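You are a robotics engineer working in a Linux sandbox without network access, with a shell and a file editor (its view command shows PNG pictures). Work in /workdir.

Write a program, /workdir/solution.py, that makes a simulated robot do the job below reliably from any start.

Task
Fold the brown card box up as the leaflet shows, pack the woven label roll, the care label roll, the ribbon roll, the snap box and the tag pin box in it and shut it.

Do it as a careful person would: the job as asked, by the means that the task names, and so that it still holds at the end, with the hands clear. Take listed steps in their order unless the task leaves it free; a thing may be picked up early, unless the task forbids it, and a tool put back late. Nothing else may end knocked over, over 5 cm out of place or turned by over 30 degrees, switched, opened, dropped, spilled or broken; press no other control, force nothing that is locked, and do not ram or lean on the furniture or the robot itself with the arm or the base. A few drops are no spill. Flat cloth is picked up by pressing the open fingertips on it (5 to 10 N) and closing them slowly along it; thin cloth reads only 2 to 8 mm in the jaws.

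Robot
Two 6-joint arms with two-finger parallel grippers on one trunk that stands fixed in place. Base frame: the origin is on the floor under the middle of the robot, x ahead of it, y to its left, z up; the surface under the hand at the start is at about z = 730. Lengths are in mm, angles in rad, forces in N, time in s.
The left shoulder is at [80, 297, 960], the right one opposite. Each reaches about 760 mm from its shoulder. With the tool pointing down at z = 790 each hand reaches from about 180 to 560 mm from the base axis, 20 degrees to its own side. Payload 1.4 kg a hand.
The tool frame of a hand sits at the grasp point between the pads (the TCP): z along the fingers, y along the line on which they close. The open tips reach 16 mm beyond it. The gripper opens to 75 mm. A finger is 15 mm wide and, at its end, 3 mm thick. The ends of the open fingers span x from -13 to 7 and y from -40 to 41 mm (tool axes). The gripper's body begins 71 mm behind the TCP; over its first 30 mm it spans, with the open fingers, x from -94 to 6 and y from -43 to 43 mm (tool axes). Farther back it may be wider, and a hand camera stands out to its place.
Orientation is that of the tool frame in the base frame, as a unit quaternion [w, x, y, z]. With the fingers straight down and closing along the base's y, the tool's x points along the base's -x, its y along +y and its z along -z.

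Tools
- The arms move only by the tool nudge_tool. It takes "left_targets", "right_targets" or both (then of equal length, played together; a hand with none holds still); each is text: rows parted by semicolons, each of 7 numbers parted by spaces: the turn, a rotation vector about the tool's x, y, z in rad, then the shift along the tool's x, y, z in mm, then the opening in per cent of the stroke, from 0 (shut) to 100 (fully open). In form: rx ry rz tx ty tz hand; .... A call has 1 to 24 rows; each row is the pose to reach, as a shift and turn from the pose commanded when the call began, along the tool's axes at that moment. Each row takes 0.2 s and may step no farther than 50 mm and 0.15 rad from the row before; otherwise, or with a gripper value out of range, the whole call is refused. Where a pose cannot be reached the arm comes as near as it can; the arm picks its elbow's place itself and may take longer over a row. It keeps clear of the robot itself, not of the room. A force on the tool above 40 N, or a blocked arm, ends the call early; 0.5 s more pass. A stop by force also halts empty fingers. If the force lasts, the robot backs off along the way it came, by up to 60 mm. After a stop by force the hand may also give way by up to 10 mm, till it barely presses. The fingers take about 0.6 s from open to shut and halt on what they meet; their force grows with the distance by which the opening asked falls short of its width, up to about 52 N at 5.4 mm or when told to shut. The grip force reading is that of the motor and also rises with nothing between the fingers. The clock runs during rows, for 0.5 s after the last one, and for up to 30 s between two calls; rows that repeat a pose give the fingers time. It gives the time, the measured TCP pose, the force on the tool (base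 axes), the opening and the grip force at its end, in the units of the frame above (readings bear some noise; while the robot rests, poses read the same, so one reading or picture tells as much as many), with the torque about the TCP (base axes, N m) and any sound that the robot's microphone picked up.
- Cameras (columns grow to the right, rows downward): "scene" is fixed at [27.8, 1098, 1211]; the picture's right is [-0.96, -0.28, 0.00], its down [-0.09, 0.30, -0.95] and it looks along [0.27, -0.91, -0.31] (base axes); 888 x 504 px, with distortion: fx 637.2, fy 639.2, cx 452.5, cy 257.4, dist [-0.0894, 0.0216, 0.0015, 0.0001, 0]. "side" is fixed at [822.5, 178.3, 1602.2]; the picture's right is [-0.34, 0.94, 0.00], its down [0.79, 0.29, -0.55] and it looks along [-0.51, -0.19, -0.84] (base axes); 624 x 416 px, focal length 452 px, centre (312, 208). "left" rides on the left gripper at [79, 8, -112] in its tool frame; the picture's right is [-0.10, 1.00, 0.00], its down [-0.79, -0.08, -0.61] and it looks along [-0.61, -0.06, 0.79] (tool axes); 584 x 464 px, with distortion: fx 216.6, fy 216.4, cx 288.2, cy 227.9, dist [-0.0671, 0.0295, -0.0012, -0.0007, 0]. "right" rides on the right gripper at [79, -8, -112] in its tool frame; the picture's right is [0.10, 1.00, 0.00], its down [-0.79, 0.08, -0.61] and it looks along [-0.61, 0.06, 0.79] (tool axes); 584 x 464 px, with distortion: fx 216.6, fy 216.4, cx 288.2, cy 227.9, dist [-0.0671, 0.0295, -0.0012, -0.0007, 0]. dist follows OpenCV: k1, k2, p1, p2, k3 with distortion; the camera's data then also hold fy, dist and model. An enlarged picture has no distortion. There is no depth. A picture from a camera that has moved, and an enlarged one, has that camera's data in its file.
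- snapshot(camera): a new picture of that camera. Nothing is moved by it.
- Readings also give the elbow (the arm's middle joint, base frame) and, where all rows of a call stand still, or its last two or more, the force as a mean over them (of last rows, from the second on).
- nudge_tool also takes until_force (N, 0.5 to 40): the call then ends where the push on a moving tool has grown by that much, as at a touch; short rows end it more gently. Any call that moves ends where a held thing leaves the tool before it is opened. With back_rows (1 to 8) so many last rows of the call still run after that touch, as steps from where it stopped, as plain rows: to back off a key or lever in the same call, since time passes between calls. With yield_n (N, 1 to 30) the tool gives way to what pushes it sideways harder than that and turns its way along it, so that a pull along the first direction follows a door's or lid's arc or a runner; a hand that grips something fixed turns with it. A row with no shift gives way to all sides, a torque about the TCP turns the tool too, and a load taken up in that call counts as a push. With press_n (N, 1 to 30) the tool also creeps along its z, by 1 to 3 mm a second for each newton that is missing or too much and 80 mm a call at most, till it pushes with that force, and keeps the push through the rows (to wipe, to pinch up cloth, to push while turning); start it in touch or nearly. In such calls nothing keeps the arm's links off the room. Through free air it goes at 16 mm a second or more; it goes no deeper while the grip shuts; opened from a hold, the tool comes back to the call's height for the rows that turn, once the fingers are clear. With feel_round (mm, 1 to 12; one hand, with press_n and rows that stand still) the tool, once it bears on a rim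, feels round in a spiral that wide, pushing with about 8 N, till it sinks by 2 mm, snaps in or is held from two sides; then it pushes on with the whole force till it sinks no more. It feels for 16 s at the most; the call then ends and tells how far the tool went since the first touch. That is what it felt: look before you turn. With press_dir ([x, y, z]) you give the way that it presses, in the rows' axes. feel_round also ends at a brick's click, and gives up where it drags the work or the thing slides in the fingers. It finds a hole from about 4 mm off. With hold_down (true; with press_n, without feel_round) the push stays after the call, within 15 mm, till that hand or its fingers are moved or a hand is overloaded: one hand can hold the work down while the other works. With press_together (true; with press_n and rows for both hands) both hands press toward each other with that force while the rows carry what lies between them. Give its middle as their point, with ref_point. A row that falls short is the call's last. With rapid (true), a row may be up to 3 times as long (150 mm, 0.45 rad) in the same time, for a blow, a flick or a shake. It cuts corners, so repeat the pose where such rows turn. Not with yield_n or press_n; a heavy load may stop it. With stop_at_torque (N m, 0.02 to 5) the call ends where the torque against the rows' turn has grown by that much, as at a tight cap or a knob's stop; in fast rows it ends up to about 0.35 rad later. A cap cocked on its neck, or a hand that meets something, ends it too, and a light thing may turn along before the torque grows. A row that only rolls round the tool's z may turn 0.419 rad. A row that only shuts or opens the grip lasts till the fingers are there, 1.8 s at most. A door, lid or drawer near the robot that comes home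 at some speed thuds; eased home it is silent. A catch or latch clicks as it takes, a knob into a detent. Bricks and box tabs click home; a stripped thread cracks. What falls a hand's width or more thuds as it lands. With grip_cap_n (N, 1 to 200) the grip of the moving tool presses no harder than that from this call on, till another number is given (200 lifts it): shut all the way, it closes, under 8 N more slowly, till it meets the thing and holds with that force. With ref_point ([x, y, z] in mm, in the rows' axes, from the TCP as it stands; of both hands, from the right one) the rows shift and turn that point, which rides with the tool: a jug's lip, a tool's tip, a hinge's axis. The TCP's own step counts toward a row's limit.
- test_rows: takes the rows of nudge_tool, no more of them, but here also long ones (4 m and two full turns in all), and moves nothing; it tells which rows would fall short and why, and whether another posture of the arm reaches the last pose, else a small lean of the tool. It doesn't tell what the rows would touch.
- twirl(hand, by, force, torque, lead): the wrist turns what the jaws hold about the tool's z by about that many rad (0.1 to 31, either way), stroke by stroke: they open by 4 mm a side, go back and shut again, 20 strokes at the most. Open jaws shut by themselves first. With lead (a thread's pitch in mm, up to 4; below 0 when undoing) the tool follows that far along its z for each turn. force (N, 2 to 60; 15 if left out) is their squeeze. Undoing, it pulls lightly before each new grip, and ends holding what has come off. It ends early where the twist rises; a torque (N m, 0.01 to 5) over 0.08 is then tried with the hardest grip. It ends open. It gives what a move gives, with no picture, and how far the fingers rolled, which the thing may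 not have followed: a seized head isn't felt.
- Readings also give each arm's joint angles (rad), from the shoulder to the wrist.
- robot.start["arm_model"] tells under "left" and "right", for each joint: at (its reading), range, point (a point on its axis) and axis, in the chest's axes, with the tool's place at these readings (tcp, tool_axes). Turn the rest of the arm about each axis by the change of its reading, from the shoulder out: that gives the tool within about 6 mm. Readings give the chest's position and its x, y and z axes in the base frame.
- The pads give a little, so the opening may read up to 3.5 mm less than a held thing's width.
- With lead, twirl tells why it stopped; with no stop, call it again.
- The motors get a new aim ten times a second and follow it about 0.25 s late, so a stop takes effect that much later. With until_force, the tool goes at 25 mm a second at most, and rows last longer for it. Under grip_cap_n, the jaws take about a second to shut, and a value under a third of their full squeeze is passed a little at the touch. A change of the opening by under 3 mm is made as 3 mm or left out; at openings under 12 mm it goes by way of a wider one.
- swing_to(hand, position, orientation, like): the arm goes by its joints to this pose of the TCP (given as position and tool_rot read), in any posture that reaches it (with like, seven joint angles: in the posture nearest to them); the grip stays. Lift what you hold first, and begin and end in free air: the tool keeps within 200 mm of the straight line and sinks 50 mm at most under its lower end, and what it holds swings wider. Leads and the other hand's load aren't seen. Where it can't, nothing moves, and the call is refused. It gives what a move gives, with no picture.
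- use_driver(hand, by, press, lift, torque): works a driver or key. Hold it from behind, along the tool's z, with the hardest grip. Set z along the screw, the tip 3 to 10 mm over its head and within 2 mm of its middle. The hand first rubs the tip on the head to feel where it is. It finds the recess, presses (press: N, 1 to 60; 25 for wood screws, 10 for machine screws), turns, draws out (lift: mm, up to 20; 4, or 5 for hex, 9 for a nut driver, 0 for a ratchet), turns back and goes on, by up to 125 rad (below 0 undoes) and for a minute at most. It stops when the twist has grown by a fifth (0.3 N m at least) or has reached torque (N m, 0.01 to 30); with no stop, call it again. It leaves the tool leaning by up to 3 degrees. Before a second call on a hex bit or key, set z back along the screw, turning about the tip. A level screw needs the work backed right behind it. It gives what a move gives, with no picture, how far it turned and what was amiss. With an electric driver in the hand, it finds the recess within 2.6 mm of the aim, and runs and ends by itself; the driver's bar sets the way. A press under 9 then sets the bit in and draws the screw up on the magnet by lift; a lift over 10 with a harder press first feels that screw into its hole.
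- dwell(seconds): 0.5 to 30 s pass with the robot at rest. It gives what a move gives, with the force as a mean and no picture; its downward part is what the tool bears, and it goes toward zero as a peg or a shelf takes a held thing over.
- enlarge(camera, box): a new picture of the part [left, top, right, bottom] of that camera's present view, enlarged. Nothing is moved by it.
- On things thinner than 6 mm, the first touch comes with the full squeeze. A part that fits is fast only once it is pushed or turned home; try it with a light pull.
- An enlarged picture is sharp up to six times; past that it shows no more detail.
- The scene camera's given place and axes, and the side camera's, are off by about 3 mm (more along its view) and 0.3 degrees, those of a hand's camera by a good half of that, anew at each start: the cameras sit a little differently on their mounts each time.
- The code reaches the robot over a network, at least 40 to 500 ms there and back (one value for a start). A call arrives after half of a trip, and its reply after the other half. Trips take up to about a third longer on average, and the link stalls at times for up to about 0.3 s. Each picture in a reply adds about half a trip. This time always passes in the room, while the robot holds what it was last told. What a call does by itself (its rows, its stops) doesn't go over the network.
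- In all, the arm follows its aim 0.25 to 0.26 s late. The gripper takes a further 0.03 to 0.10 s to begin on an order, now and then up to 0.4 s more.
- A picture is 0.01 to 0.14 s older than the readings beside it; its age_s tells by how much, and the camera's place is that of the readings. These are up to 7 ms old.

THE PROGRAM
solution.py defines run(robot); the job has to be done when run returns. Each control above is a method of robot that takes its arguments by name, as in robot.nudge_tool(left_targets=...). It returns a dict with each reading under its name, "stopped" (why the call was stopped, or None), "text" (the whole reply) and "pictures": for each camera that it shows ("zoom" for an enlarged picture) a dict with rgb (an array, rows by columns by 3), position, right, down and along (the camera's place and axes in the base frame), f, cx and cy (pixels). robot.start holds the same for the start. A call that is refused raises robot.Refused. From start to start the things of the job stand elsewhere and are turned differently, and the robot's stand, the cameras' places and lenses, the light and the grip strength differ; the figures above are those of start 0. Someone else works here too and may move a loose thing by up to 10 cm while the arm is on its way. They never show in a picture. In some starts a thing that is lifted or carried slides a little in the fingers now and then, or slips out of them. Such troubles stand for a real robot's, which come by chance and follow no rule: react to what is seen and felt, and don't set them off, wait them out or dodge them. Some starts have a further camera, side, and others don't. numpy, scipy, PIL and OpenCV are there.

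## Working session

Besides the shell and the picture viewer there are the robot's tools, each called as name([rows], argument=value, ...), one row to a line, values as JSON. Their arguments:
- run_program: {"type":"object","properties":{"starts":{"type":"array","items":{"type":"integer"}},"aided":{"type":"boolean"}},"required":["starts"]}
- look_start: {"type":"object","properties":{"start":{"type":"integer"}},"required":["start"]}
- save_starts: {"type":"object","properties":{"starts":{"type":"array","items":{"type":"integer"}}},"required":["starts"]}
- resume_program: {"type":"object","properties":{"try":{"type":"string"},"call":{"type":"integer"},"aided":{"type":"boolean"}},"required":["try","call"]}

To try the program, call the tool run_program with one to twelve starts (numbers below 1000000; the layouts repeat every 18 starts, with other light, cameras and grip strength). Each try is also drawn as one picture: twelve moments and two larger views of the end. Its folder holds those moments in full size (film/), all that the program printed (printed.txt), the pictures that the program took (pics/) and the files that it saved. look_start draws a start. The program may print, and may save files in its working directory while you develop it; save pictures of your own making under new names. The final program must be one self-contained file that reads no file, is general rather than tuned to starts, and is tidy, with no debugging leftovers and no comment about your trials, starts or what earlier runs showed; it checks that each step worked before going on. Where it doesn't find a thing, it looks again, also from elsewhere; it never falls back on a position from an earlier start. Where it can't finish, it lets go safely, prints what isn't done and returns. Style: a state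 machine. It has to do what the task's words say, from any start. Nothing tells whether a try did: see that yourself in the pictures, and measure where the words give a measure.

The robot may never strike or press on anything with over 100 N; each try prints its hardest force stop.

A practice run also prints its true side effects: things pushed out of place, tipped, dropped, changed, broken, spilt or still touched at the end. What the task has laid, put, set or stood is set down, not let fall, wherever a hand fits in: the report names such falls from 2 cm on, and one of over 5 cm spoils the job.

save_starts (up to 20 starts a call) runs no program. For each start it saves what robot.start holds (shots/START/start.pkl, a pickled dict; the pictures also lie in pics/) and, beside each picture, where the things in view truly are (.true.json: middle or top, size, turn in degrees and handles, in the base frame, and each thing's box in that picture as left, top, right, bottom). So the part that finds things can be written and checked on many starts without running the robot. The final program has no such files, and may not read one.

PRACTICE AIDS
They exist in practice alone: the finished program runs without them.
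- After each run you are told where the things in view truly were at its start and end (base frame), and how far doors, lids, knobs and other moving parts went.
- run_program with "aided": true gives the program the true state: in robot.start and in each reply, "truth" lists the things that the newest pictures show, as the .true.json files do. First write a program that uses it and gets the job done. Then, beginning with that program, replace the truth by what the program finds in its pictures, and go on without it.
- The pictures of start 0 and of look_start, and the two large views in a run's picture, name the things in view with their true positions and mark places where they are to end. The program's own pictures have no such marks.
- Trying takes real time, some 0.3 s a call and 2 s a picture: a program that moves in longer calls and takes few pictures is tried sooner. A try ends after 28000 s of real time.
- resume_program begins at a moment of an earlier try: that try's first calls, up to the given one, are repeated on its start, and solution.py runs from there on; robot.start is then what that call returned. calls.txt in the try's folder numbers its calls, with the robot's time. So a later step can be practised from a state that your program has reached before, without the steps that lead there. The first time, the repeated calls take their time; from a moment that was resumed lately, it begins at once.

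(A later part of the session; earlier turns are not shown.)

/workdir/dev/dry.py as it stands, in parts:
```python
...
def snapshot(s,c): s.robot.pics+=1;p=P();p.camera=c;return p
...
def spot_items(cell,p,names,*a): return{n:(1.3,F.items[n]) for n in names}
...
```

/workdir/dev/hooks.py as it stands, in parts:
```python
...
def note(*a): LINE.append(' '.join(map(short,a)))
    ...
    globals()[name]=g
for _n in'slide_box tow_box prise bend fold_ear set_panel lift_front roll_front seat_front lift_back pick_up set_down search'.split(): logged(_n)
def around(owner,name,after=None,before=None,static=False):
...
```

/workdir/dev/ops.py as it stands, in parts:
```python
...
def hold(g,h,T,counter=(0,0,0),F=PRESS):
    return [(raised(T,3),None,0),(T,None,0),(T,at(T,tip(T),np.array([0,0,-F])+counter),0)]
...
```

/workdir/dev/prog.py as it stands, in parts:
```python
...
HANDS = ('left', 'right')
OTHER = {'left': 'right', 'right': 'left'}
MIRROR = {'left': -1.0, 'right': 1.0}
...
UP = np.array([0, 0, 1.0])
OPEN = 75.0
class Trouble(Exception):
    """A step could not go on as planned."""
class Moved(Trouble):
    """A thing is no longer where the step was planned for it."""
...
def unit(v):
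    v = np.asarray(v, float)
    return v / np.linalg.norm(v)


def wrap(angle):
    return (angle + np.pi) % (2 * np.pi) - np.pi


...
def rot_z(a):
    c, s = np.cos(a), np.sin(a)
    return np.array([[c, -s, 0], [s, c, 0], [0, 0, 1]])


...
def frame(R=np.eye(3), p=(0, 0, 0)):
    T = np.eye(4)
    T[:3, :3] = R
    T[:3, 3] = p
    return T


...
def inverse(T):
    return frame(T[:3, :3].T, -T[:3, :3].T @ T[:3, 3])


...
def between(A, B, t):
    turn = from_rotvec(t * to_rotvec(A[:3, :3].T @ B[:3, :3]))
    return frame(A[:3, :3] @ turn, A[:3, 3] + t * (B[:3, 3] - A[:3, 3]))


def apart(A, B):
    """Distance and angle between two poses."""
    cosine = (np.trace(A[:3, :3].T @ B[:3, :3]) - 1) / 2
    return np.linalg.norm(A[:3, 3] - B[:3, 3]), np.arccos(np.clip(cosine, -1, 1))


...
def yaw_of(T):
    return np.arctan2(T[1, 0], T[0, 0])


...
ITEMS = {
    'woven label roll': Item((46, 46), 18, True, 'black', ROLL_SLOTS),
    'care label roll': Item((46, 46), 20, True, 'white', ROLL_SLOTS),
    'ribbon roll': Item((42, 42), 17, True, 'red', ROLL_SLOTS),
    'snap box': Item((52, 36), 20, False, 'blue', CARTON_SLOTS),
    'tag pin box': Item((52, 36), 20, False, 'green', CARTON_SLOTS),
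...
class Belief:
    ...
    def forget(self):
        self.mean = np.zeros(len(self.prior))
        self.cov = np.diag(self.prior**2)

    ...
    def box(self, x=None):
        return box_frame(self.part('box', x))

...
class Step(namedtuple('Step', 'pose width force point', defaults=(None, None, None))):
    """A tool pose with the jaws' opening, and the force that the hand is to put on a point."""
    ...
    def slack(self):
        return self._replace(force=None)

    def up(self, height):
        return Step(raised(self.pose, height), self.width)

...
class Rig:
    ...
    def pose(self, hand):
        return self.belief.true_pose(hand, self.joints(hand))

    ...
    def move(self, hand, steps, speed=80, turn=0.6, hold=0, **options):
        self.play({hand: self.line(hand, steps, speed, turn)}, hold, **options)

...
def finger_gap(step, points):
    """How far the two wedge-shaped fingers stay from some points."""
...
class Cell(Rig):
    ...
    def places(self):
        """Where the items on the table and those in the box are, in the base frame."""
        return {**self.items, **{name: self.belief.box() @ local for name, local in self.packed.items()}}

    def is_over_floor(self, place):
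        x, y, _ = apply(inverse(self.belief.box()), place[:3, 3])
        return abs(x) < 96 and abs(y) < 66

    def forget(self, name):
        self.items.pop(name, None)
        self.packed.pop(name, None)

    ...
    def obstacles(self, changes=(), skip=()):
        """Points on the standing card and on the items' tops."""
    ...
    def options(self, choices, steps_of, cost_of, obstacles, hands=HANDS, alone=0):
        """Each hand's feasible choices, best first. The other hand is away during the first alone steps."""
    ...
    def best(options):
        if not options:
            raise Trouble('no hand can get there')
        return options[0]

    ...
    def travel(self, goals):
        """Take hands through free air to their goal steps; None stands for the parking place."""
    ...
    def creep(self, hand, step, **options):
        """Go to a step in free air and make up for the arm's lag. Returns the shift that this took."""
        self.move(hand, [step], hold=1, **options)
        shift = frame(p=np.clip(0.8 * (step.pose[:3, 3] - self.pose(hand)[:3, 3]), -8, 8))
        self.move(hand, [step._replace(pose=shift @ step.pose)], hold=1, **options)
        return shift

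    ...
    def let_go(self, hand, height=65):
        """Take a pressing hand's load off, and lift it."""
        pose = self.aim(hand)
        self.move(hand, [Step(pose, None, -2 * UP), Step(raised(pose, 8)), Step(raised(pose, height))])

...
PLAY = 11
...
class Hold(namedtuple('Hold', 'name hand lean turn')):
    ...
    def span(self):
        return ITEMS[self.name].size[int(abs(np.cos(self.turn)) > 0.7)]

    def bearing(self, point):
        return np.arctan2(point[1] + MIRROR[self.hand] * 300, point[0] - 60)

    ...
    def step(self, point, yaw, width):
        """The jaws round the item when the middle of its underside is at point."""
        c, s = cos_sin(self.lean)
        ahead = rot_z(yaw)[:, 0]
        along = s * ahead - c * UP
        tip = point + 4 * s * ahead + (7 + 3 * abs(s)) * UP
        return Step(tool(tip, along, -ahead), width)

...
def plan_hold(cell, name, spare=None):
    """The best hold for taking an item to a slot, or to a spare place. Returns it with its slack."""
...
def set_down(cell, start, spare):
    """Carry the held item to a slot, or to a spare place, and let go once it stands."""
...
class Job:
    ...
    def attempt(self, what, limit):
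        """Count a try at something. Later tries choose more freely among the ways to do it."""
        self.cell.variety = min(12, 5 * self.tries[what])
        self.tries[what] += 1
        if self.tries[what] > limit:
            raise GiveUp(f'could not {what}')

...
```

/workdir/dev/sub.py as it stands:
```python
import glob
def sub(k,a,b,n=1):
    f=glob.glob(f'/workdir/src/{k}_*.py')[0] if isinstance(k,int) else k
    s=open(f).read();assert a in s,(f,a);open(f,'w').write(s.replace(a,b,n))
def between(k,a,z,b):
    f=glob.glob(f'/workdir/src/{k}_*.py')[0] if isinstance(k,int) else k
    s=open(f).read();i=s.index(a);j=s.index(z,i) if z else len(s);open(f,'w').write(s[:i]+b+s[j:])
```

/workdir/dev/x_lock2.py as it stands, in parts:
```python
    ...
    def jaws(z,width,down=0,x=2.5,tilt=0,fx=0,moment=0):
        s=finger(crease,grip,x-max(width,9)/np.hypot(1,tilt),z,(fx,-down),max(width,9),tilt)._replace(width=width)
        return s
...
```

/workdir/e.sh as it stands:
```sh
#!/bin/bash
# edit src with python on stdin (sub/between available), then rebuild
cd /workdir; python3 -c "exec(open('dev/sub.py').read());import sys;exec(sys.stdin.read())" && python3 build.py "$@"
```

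```bash
cd /workdir && ./e.sh dev calls=1200 <<'EOF'
between(7,"def pick_up(cell,hold):","    step=hold.at(place,width);step=step._replace",'''def sight_item(cell,name,hand,step_at):
    """Hover above the step at an item, and find the item from close by. Returns its place."""
    planned=place=cell.places()[name];cell.travel({hand:step_at(place).up(85),OTHER[hand]:None})
    for height in(85,50):
        cell.move(hand,[step_at(place).up(height)],hold=1);picture=cell.snapshot(hand)
        finds=spot_items(cell,picture,[name],place[:3,3],(30,30)) or spot_items(cell,picture,[name],place[:3,3],(130,130))
        if not finds and height==50: break
        if not finds: cell.forget(name);raise Moved(f'the {name} is not where it was')
        place=finds[name][1];turned=wrap(2*(yaw_of(place)-yaw_of(planned)))/2*(not ITEMS[name].is_round)
        place=frame(rot_z(yaw_of(planned)+turned),place[:3,3]);cell.note(name,place)
        if apart(place,planned)[0]>16 or abs(turned)>0.2: raise Moved(f'the {name} has moved')
    return place
def from_shoulder(hand,point): return np.array([point[0]-60,point[1]+MIRROR[hand]*300,0])
def draw_nearer(cell,name):
    """Set a fingertip on an item that lies too far off to be gripped, and draw it towards the arm."""
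    place=cell.items[name];obstacles=cell.obstacles(skip=[name]);options=[]
    def at(choice,place,drawn=0):
        hand,out,roll,way=choice;tip=place[:3,3]+ITEMS[name].height*UP+7*way
        return Step(frame(p=drawn*way)@leaning(hand,tip,out,0,roll),0,-6*UP+2.5*way*(drawn>0))
    def key_steps(choice): return[at(choice,place),at(choice,place).up(85),at(choice,place,DRAW)]
    def cost_of(choice):
        hand,out,_,way=choice;track=place[:3,3]+np.outer(np.linspace(0,DRAW,5),way)
        room=cdist(track[:,:2],obstacles[:,:2]).min()-ITEMS[name].size[0]/2
        return 4*out+25*(way@unit(from_shoulder(hand,place[:3,3]))+1)+2*max(0,15-room)
    for hand in HANDS:
        ways=[rot_z(swerve)@unit(-from_shoulder(hand,place[:3,3])) for swerve in(-0.8,-0.4,0,0.4,0.8)]
        choices=product([hand],(0.6,0.9,1.2,1.5,1.9),(-1.6,-1.1,1.1,1.6),ways)
        options+=cell.options(choices,key_steps,cost_of,obstacles,[hand])
    choice=cell.best(sorted(options,key=lambda option:-option.value)).choice;hand=choice[0]
    place=sight_item(cell,name,hand,lambda place:at(choice,place))
    shifted=cell.creep(hand,at(choice,place).up(12))@place;press=at(choice,shifted)
    cell.move(hand,[press.slack(),press._replace(force=press.force/2),press],30,hold=3);before=cell.pose(hand)
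    cell.move(hand,[at(choice,shifted,drawn) for drawn in(5,DRAW)],50,hold=3)
    cell.note(name,frame(p=(cell.pose(hand)[:3,3]-before[:3,3])*[1,1,0])@place);cell.let_go(hand)
def pick_up(cell,hold):
    """Look at an item from close by, take it, and check that it is in the jaws."""
    name,hand=hold.name,hold.hand;place=cell.places()[name];obstacles=cell.obstacles(skip=[name])
    width=next((w for w in(OPEN,hold.span()+20) if finger_gap(hold.at(place,w),obstacles)>6),hold.span()+PLAY)
    place=sight_item(cell,name,hand,lambda place:hold.at(place,width))
''')
sub(7,"def from_shoulder(hand,point): return np.array([point[0]-60,point[1]+MIRROR[hand]*300,0])\n","")
sub(1,"def leaning(hand,","""def from_shoulder(hand,point): return np.array([point[0]-60,point[1]+MIRROR[hand]*300,0])
def leaning(hand,""")
sub(1,"radial=unit([tip[0]-60,tip[1]+MIRROR[hand]*300,0])","radial=unit(from_shoulder(hand,tip))")
sub(7,"    def bearing(self,point): return np.arctan2(point[1]+MIRROR[self.hand]*300,point[0]-60)","    def bearing(self,point):\n        x,y,_=from_shoulder(self.hand,point);return np.arctan2(y,x)")
sub(7,"CLEAR=38\n","CLEAR=38\nDRAW=70\n")
sub(8,'''hold,_=plan_hold(self.cell,name,spare)
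        if hold is None: raise Trouble(f'no way to move the {name} was found')
        set_down(self.cell,pick_up(self.cell,hold),spare)''','''hold,slack=plan_hold(self.cell,name,spare)
        reach=min(np.linalg.norm(from_shoulder(hand,self.cell.items[name][:3,3])) for hand in HANDS)
        if slack<3 and reach>630 and self.tries[f'draw the {name} nearer']<4:
            self.attempt(f'draw the {name} nearer',4);draw_nearer(self.cell,name)
        elif hold is None: raise Trouble(f'no way to move the {name} was found')
        else: set_down(self.cell,pick_up(self.cell,hold),spare)''')
sub(5,'''        if self.is_over_floor(place): self.packed[name]=inverse(self.belief.box())@place
        else: self.items[name]=place
''','''        if self.is_over_floor(place): self.packed[name]=inverse(self.belief.box())@place;return
        self.items[name]=place;x,y,_=place[:3,3]
        self.far_bound=max(self.far_bound,x+30);self.right_bound=min(self.right_bound,y-55);self.left_bound=max(self.left_bound,y+45)
''')
EOF
sed -i "s/pick_up set_down search'/pick_up set_down search draw_nearer'/" dev/hooks.py; python3 build.py dev calls=1200; cd dev; sed -i "s/^around(None,'set_down',.*/&\naround(None,'draw_nearer',lambda r,cell,*a:F.items.update(cell.places()))/" dry.py; python3 dry.py 12 | cut -c1-150 | tail -28
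```

```text
3572 lines; long: []
3572 lines; long: []
> lid False R s25 (0,0,-1,0) L s25 (0,0,-1,0) gap117
hold woven label roll slot (right,47,2.36) s14
> pick_up (woven label roll,right,47,2.36)
> set_down [709 -210 730 z 0.0 0.0] None way n25 zmax130 s18 to [382 -1 733 z 0.0 0.0]
hold care label roll slot (right,47,1.83) s-2
hold care label roll spot (right,47,1.83) s14
> pick_up (care label roll,right,47,1.83)
> set_down [714 -290 730 z 0.0 0.0] way n7 zmax32 s25 to [597 -293 730 z 0.0 0.0]
hold care label roll slot (right,24,0.785) s0
> pick_up (care label roll,right,24,0.785)
> set_down [597 -293 730 z 0.0 0.0] None way n25 zmax130 s1 to [326 -3 733 z 0.0 0.0]
hold ribbon roll slot (right,47,4.97) s-3
hold ribbon roll spot (right,47,4.97) s-3
> draw_nearer ribbon roll R s25 (right,1.2,-1.6,[-0.9 -0.3  0. ])
hold ribbon roll slot (right,37,5.24) s8
> pick_up (ribbon roll,right,37,5.24)
> set_down [638 -104 730 z 0.0 0.0] None way n12 zmax130 s6 to [438 5 733 z 0.0 0.0]
hold snap box slot None s-99
hold snap box spot (left,47,1.57) s-11
> draw_nearer snap box L s25 (left,0.9,-1.6,[-0.9  0.3  0. ])
hold snap box slot (left,31,1.57) s5
> pick_up (snap box,left,31,1.57)
> set_down [622 101 730 z 0.0 0.0] None way n15 zmax61 s14 to [340 49 733 z 0.0 0.0]
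hold tag pin box slot (left,-15,1.57) s3
> pick_up (tag pin box,left,-15,1.57)
> set_down [585 214 730 z 0.0 0.0] None way n12 zmax62 s11 to [416 55 733 z 0.0 0.0]
> lid True R s25 (0,0,-1,0) L s20 (0,0,-1,0) gap66
== 12: calls 469 rows 3085 pics 127 cpu 42 edge 290
```

```bash
cd /workdir; ls; wc -l src/*; cat build.py | head -80; ls runs | tail -20
```

```text
build.py
dev
e.sh
mont.py
pics
runs
shots
solution.py
src
start0
v
   218 src/1_base.py
   250 src/2_pictures.py
    73 src/3_finding.py
   124 src/4_rig.py
   279 src/5_cell.py
   438 src/6_folding.py
   193 src/7_packing.py
   212 src/8_job.py
  1787 total
"""python3 build.py [dev key=value ...]: join src/*.py into solution.py (tidy; with dev, hooks are appended)."""
import ast,glob,re,sys,io,tokenize,textwrap
W=110
class Fix(ast._Unparser):
    def visit_BinOp(s,n):
        if isinstance(n.op,ast.Pow) and isinstance(n.right,ast.Constant):
            with s.require_parens(ast._Precedence.POWER,n):
                s.set_precedence(ast._Precedence.POWER.next(),n.left);s.traverse(n.left);s.write('**');s.traverse(n.right)
        else: super().visit_BinOp(n)
    def visit_Return(s,n):
        s.fill('return')
        if n.value:
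            s.write(' ')
            if isinstance(n.value,ast.Tuple) and len(n.value.elts)>1: s.items_view(s.traverse,n.value.elts)
            else: s.traverse(n.value)
    def visit_Assign(s,n):
        if isinstance(n.value,ast.Tuple) and isinstance(n.targets[0],ast.Tuple):
            s.fill();s.items_view(s.traverse,n.targets[0].elts);s.write(' = ');s.items_view(s.traverse,n.value.elts)
        else: super().visit_Assign(n)
    def visit_Call(s,n):
        if len(n.args)==1 and not n.keywords and isinstance(n.args[0],ast.GeneratorExp):
            s.set_precedence(ast._Precedence.ATOM,n.func);s.traverse(n.func);s.traverse(n.args[0])
        else: super().visit_Call(n)
def toks(t):
    d=0;out=[]
    try:
        for k in tokenize.generate_tokens(io.StringIO(t).readline):
            if k.type==tokenize.OP and k.string in ')]}': d-=1
            out.append((k,d))
            if k.type==tokenize.OP and k.string in '([{': d+=1
    except tokenize.TokenError: pass
    return out
def pieces(t):
    T=toks(t);top=[k for k,d in T if d==0]
    if any(k.string=='for' for k in top):
        f=[k.start[1] for k in top if k.string=='for'][0];c=[k.start[1] for k in top if k.string in('for','if') and k.start[1]>=f];kind='for'
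    elif any(k.string==',' and k.type==tokenize.OP for k in top): c=[k.end[1] for k in top if k.string==',' and k.type==tokenize.OP];kind=','
    else:
        kind='op';c=[]
        for ops in(('if','else'),('or',),('and',),('+','-'),('&','|'),('*','@','/')):
            c=[k.start[1] for k in top if k.string in ops and t[k.start[1]-1:k.start[1]]==' ' and t[k.end[1]:k.end[1]+1]==' ']
            if c: break
    return [t[a:b].strip() for a,b in zip([0]+c,c+[len(t)]) if t[a:b].strip()],kind
def inner(t,ind):
    if len(ind+t)<=W: return [ind+t]
    P,kind=pieces(t)
    if len(P)==1: return wrapline(t,ind,True)
    if kind==',' and max(map(len,P))<24: 
        out=[ind+P[0]]
        for p in P[1:]:
            if len(out[-1])+1+len(p)<=W: out[-1]+=' '+p
            else: out.append(ind+p)
        return out
    if kind==',' and not P[-1].endswith(',') and not P[-1].startswith('*'): P[-1]+=','
    return [l for p in P for l in([ind+p] if len(ind+p)<=W else inner(p,ind) if len(pieces(p.rstrip(','))[0])>1 and kind!=',' else wrapline(p,ind,True))]
def wrapline(t,ind,nested=False):
    if len(ind+t)<=W: return [ind+t]
    T=toks(t);pairs=[];a=None
    for k,d in T:
        if d==0 and k.type==tokenize.OP and k.string in '([{': a=k.end[1]
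        if d==0 and k.type==tokenize.OP and k.string in ')]}': pairs.append((a,k.start[1]))
    good=[p for p in pairs if len(ind)+p[0]<=W and len(ind)+len(t)-p[1]<=W and p[1]-p[0]>len(t)*.45]
    m=None if nested else re.match(r'(return |(?:el)?if |while |[\w.,\[\] ]+? [-+*&|]?= )(.*?)(:?)$',t)
    if not good and m: return [ind+m[1]+'(']+inner(m[2],ind+'    ')+[ind+')'+m[3]]
    good=good or [p for p in pairs if p[1]>p[0]]
    if not good: return [ind+t]
    a,b=max(good,key=lambda p:p[1]-p[0]);return [ind+t[:a]]+inner(t[a:b],ind+'    ')+[ind+t[b:]]
def tidy(src):
    out=[];doc=False;prev=''
    for line in Fix().visit(ast.parse(src)).split('\n'):
        t=line.strip();ind=line[:len(line)-len(line.lstrip())];q=t.count('"""')
        if doc or q: out.append(line);doc^=q==1;prev=t if not doc else prev;continue
        if not t: continue
        m=re.match(r'''['"]([§#]) (.*)['"]$''',t);head=t.startswith(('def ','class ','@'))
        top=[l for l in out if l and not l.startswith((' ',')',']','}','#'))]
        last=out[-1] if out else ''
        if m and m[1]=='§': out+=['','','# '+'-'*(W-2),'# '+m[2],'# '+'-'*(W-2)];continue
        if last.startswith('# -'): out+=['','']if head else ['']
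        elif last.strip().startswith(('@','#')): pass
        elif not ind and(head or top and top[-1].startswith(('def ','class '))): out+=['','']
125_start36
125_start52
126_start37
126_start38
126_start39
126_start40
126_start41
126_start42
126_start43
126_start44
126_start45
126_start46
127_start60
127_start64
127_start65
127_start66
127_start67
127_start68
127_start69
127_start71
```

```bash
cd /workdir; grep -n "def \|^class " src/7_packing.py src/8_job.py src/5_cell.py; grep -n "draw_nearer" -r src
```

```text
src/7_packing.py:9:class Hold(namedtuple('Hold','name hand lean turn')):
src/7_packing.py:11:    def span(self): return ITEMS[self.name].size[int(abs(np.cos(self.turn))>0.7)]
src/7_packing.py:12:    def bearing(self,point):
src/7_packing.py:14:    def roll(self,place): return wrap(yaw_of(place)+self.turn-self.bearing(place[:3,3]))
src/7_packing.py:15:    def step(self,point,yaw,width):
src/7_packing.py:20:    def at(self,place,width): return self.step(place[:3,3],yaw_of(place)+self.turn,width)
src/7_packing.py:21:def hold_slack(cell,hold,place,obstacles):
src/7_packing.py:26:def hold_value(cell,hold,place,slack):
src/7_packing.py:29:def spot_items(cell,picture,names,middle,half):
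src/7_packing.py:38:def search(cell,names):
src/7_packing.py:54:def slot_places(cell,hold):
src/7_packing.py:61:def spare_places(cell,name,origin,zone,later):
src/7_packing.py:78:def best_place(cell,hold,spare):
src/7_packing.py:86:def plan_hold(cell,name,spare=None):
src/7_packing.py:97:def is_held(cell,hold): return -7<cell.opening(hold.hand)-hold.span()<4
src/7_packing.py:98:def sight_item(cell,name,hand,step_at):
src/7_packing.py:110:def draw_nearer(cell,name):
src/7_packing.py:113:    def at(choice,place,drawn=0):
src/7_packing.py:116:    def key_steps(choice): return[at(choice,place),at(choice,place).up(85),at(choice,place,DRAW)]
src/7_packing.py:117:    def cost_of(choice):
src/7_packing.py:131:def pick_up(cell,hold):
src/7_packing.py:143:def carry_way(cell,hold,start,end):
src/7_packing.py:149:    def at(point,roll,lean,height):
src/7_packing.py:151:    def value_of(step):
src/7_packing.py:156:    def lowest(point,roll,lean):
src/7_packing.py:174:def set_down(cell,start,spare):
src/7_packing.py:190:def fits(name,local):
src/8_job.py:2:class GiveUp(Exception):
src/8_job.py:9:class Job:
src/8_job.py:11:    def __init__(self,robot):
src/8_job.py:14:    def run(self):
src/8_job.py:23:    def attempt(self,what,limit):
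src/8_job.py:27:    def recover(self):
src/8_job.py:30:    def work_on(self,*creases):
src/8_job.py:33:    def check_creases(self):
src/8_job.py:35:    def is_set(self,name): return WINDOWS[name][0]<=self.belief.angle(name)<=WINDOWS[name][1]
src/8_job.py:36:    def nearest_first(self,names): return sorted(names,key=lambda name:self.belief.crease(name)[0,3])
src/8_job.py:37:    def work_pose(self,stage):
src/8_job.py:42:    def position(self,stage):
src/8_job.py:51:    def zone(self,goals):
src/8_job.py:57:    def in_the_way(self,goals,margin):
src/8_job.py:60:    def make_room(self,goals,margin):
src/8_job.py:65:    def spare_places(self,name,origin,zone):
src/8_job.py:69:    def set_aside(self,name,zone):
src/8_job.py:76:    def tend_items(self):
src/8_job.py:85:    def survey(self):
src/8_job.py:101:    def clear(self):
src/8_job.py:105:    def raise_leaf(self,name,final,stage):
src/8_job.py:112:    def can_lie_flat(self,side): return all(self.belief.angle(ear)<45 for ear in EARS if PANELS[ear].parent==side)
src/8_job.py:113:    def sides(self):
src/8_job.py:117:    def right_a_side(self,tolerance,tries):
src/8_job.py:128:    def ears(self):
src/8_job.py:138:    def front(self):
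src/8_job.py:153:    def cover(self):
src/8_job.py:158:    def back(self):
src/8_job.py:166:    def pack(self):
src/8_job.py:177:    def check_contents(self):
src/8_job.py:183:    def gape(self): return 180-self.belief.angle('back')-self.belief.angle('lid')
src/8_job.py:184:    def shut(self):
src/8_job.py:192:    def check(self):
src/8_job.py:199:    def abandon(self,reason):
src/8_job.py:208:def run(robot):
src/5_cell.py:16:def arm_balls(hand,q,width):
src/5_cell.py:20:def trunk_gap(balls): return(np.maximum(balls[...,0]-170,balls[...,2]-875)-RADII).min()
src/5_cell.py:21:def arm_gap(one,other,radii=RADII):
src/5_cell.py:24:def finger_gap(step,points):
src/5_cell.py:29:def joint_path(hand,stations,width):
src/5_cell.py:36:def pressing(pose,force=PRESS): return Step(pose,0,-force*UP)
src/5_cell.py:37:class Cell(Rig):
src/5_cell.py:39:    def __init__(self,robot):
src/5_cell.py:43:    def places(self):
src/5_cell.py:46:    def is_over_floor(self,place):
src/5_cell.py:48:    def forget(self,name): self.items.pop(name,None);self.packed.pop(name,None)
src/5_cell.py:49:    def note(self,name,place):
src/5_cell.py:54:    def obstacles(self,changes=(),skip=()):
src/5_cell.py:63:    def room_gap(self,balls):
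src/5_cell.py:69:    def rate(self,hand,steps,obstacles=()):
src/5_cell.py:83:    def options(self,choices,steps_of,cost_of,obstacles,hands=HANDS,alone=0):
src/5_cell.py:94:    def holders(self,spots,obstacles,counter=np.zeros(3),z=HALF_CARD,sides=(-0.25,0,0.25,0.5),cost_of=lambda spot:0):
src/5_cell.py:96:        def steps_of(choice):
src/5_cell.py:106:    def best(options):
src/5_cell.py:110:    def team(workers,helpers):
src/5_cell.py:123:    def route(self,hand,path,obstacles):
src/5_cell.py:130:    def routes(self,hand,goal,obstacles):
src/5_cell.py:141:    def travel(self,goals):
src/5_cell.py:154:    def creep(self,hand,step,**options):
src/5_cell.py:160:    def touch_down(self,hand,step):
src/5_cell.py:164:    def let_go(self,hand,height=65):
src/5_cell.py:167:    def braced(self,hand,steps,hold_down,share=0.7,speed=80,hold=0,**options):
src/5_cell.py:172:    def follow(self,hand,stages,tolerance,most,tries=3,speed=40):
src/5_cell.py:175:        def corrected(step):
src/5_cell.py:186:    def withdraw(self):
src/5_cell.py:198:    def settle_on(self,pictures,turn=0.6,least=0.55,ignored=()):
src/5_cell.py:214:    def look(self,*hands):
src/5_cell.py:221:    def approach(self,hand,first,hold_down=None,height=60):
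src/5_cell.py:226:    def descend(self,hand,steps,hold_down,counter=np.zeros(3)):
src/5_cell.py:230:    def viewpoint(self,hand,tip,lean):
src/5_cell.py:236:    def watch(self,middle,height=300):
src/5_cell.py:243:    def pictures_from(self,goals):
src/5_cell.py:246:    def calibrate(self):
src/5_cell.py:249:        def learn(pictures):
src/5_cell.py:258:    def observe(self,*creases):
src/5_cell.py:269:    def measure(self,pictures,creases,least):
src/7_packing.py:110:def draw_nearer(cell,name):
src/8_job.py:73:            self.attempt(f'draw the {name} nearer',4);draw_nearer(self.cell,name)
```

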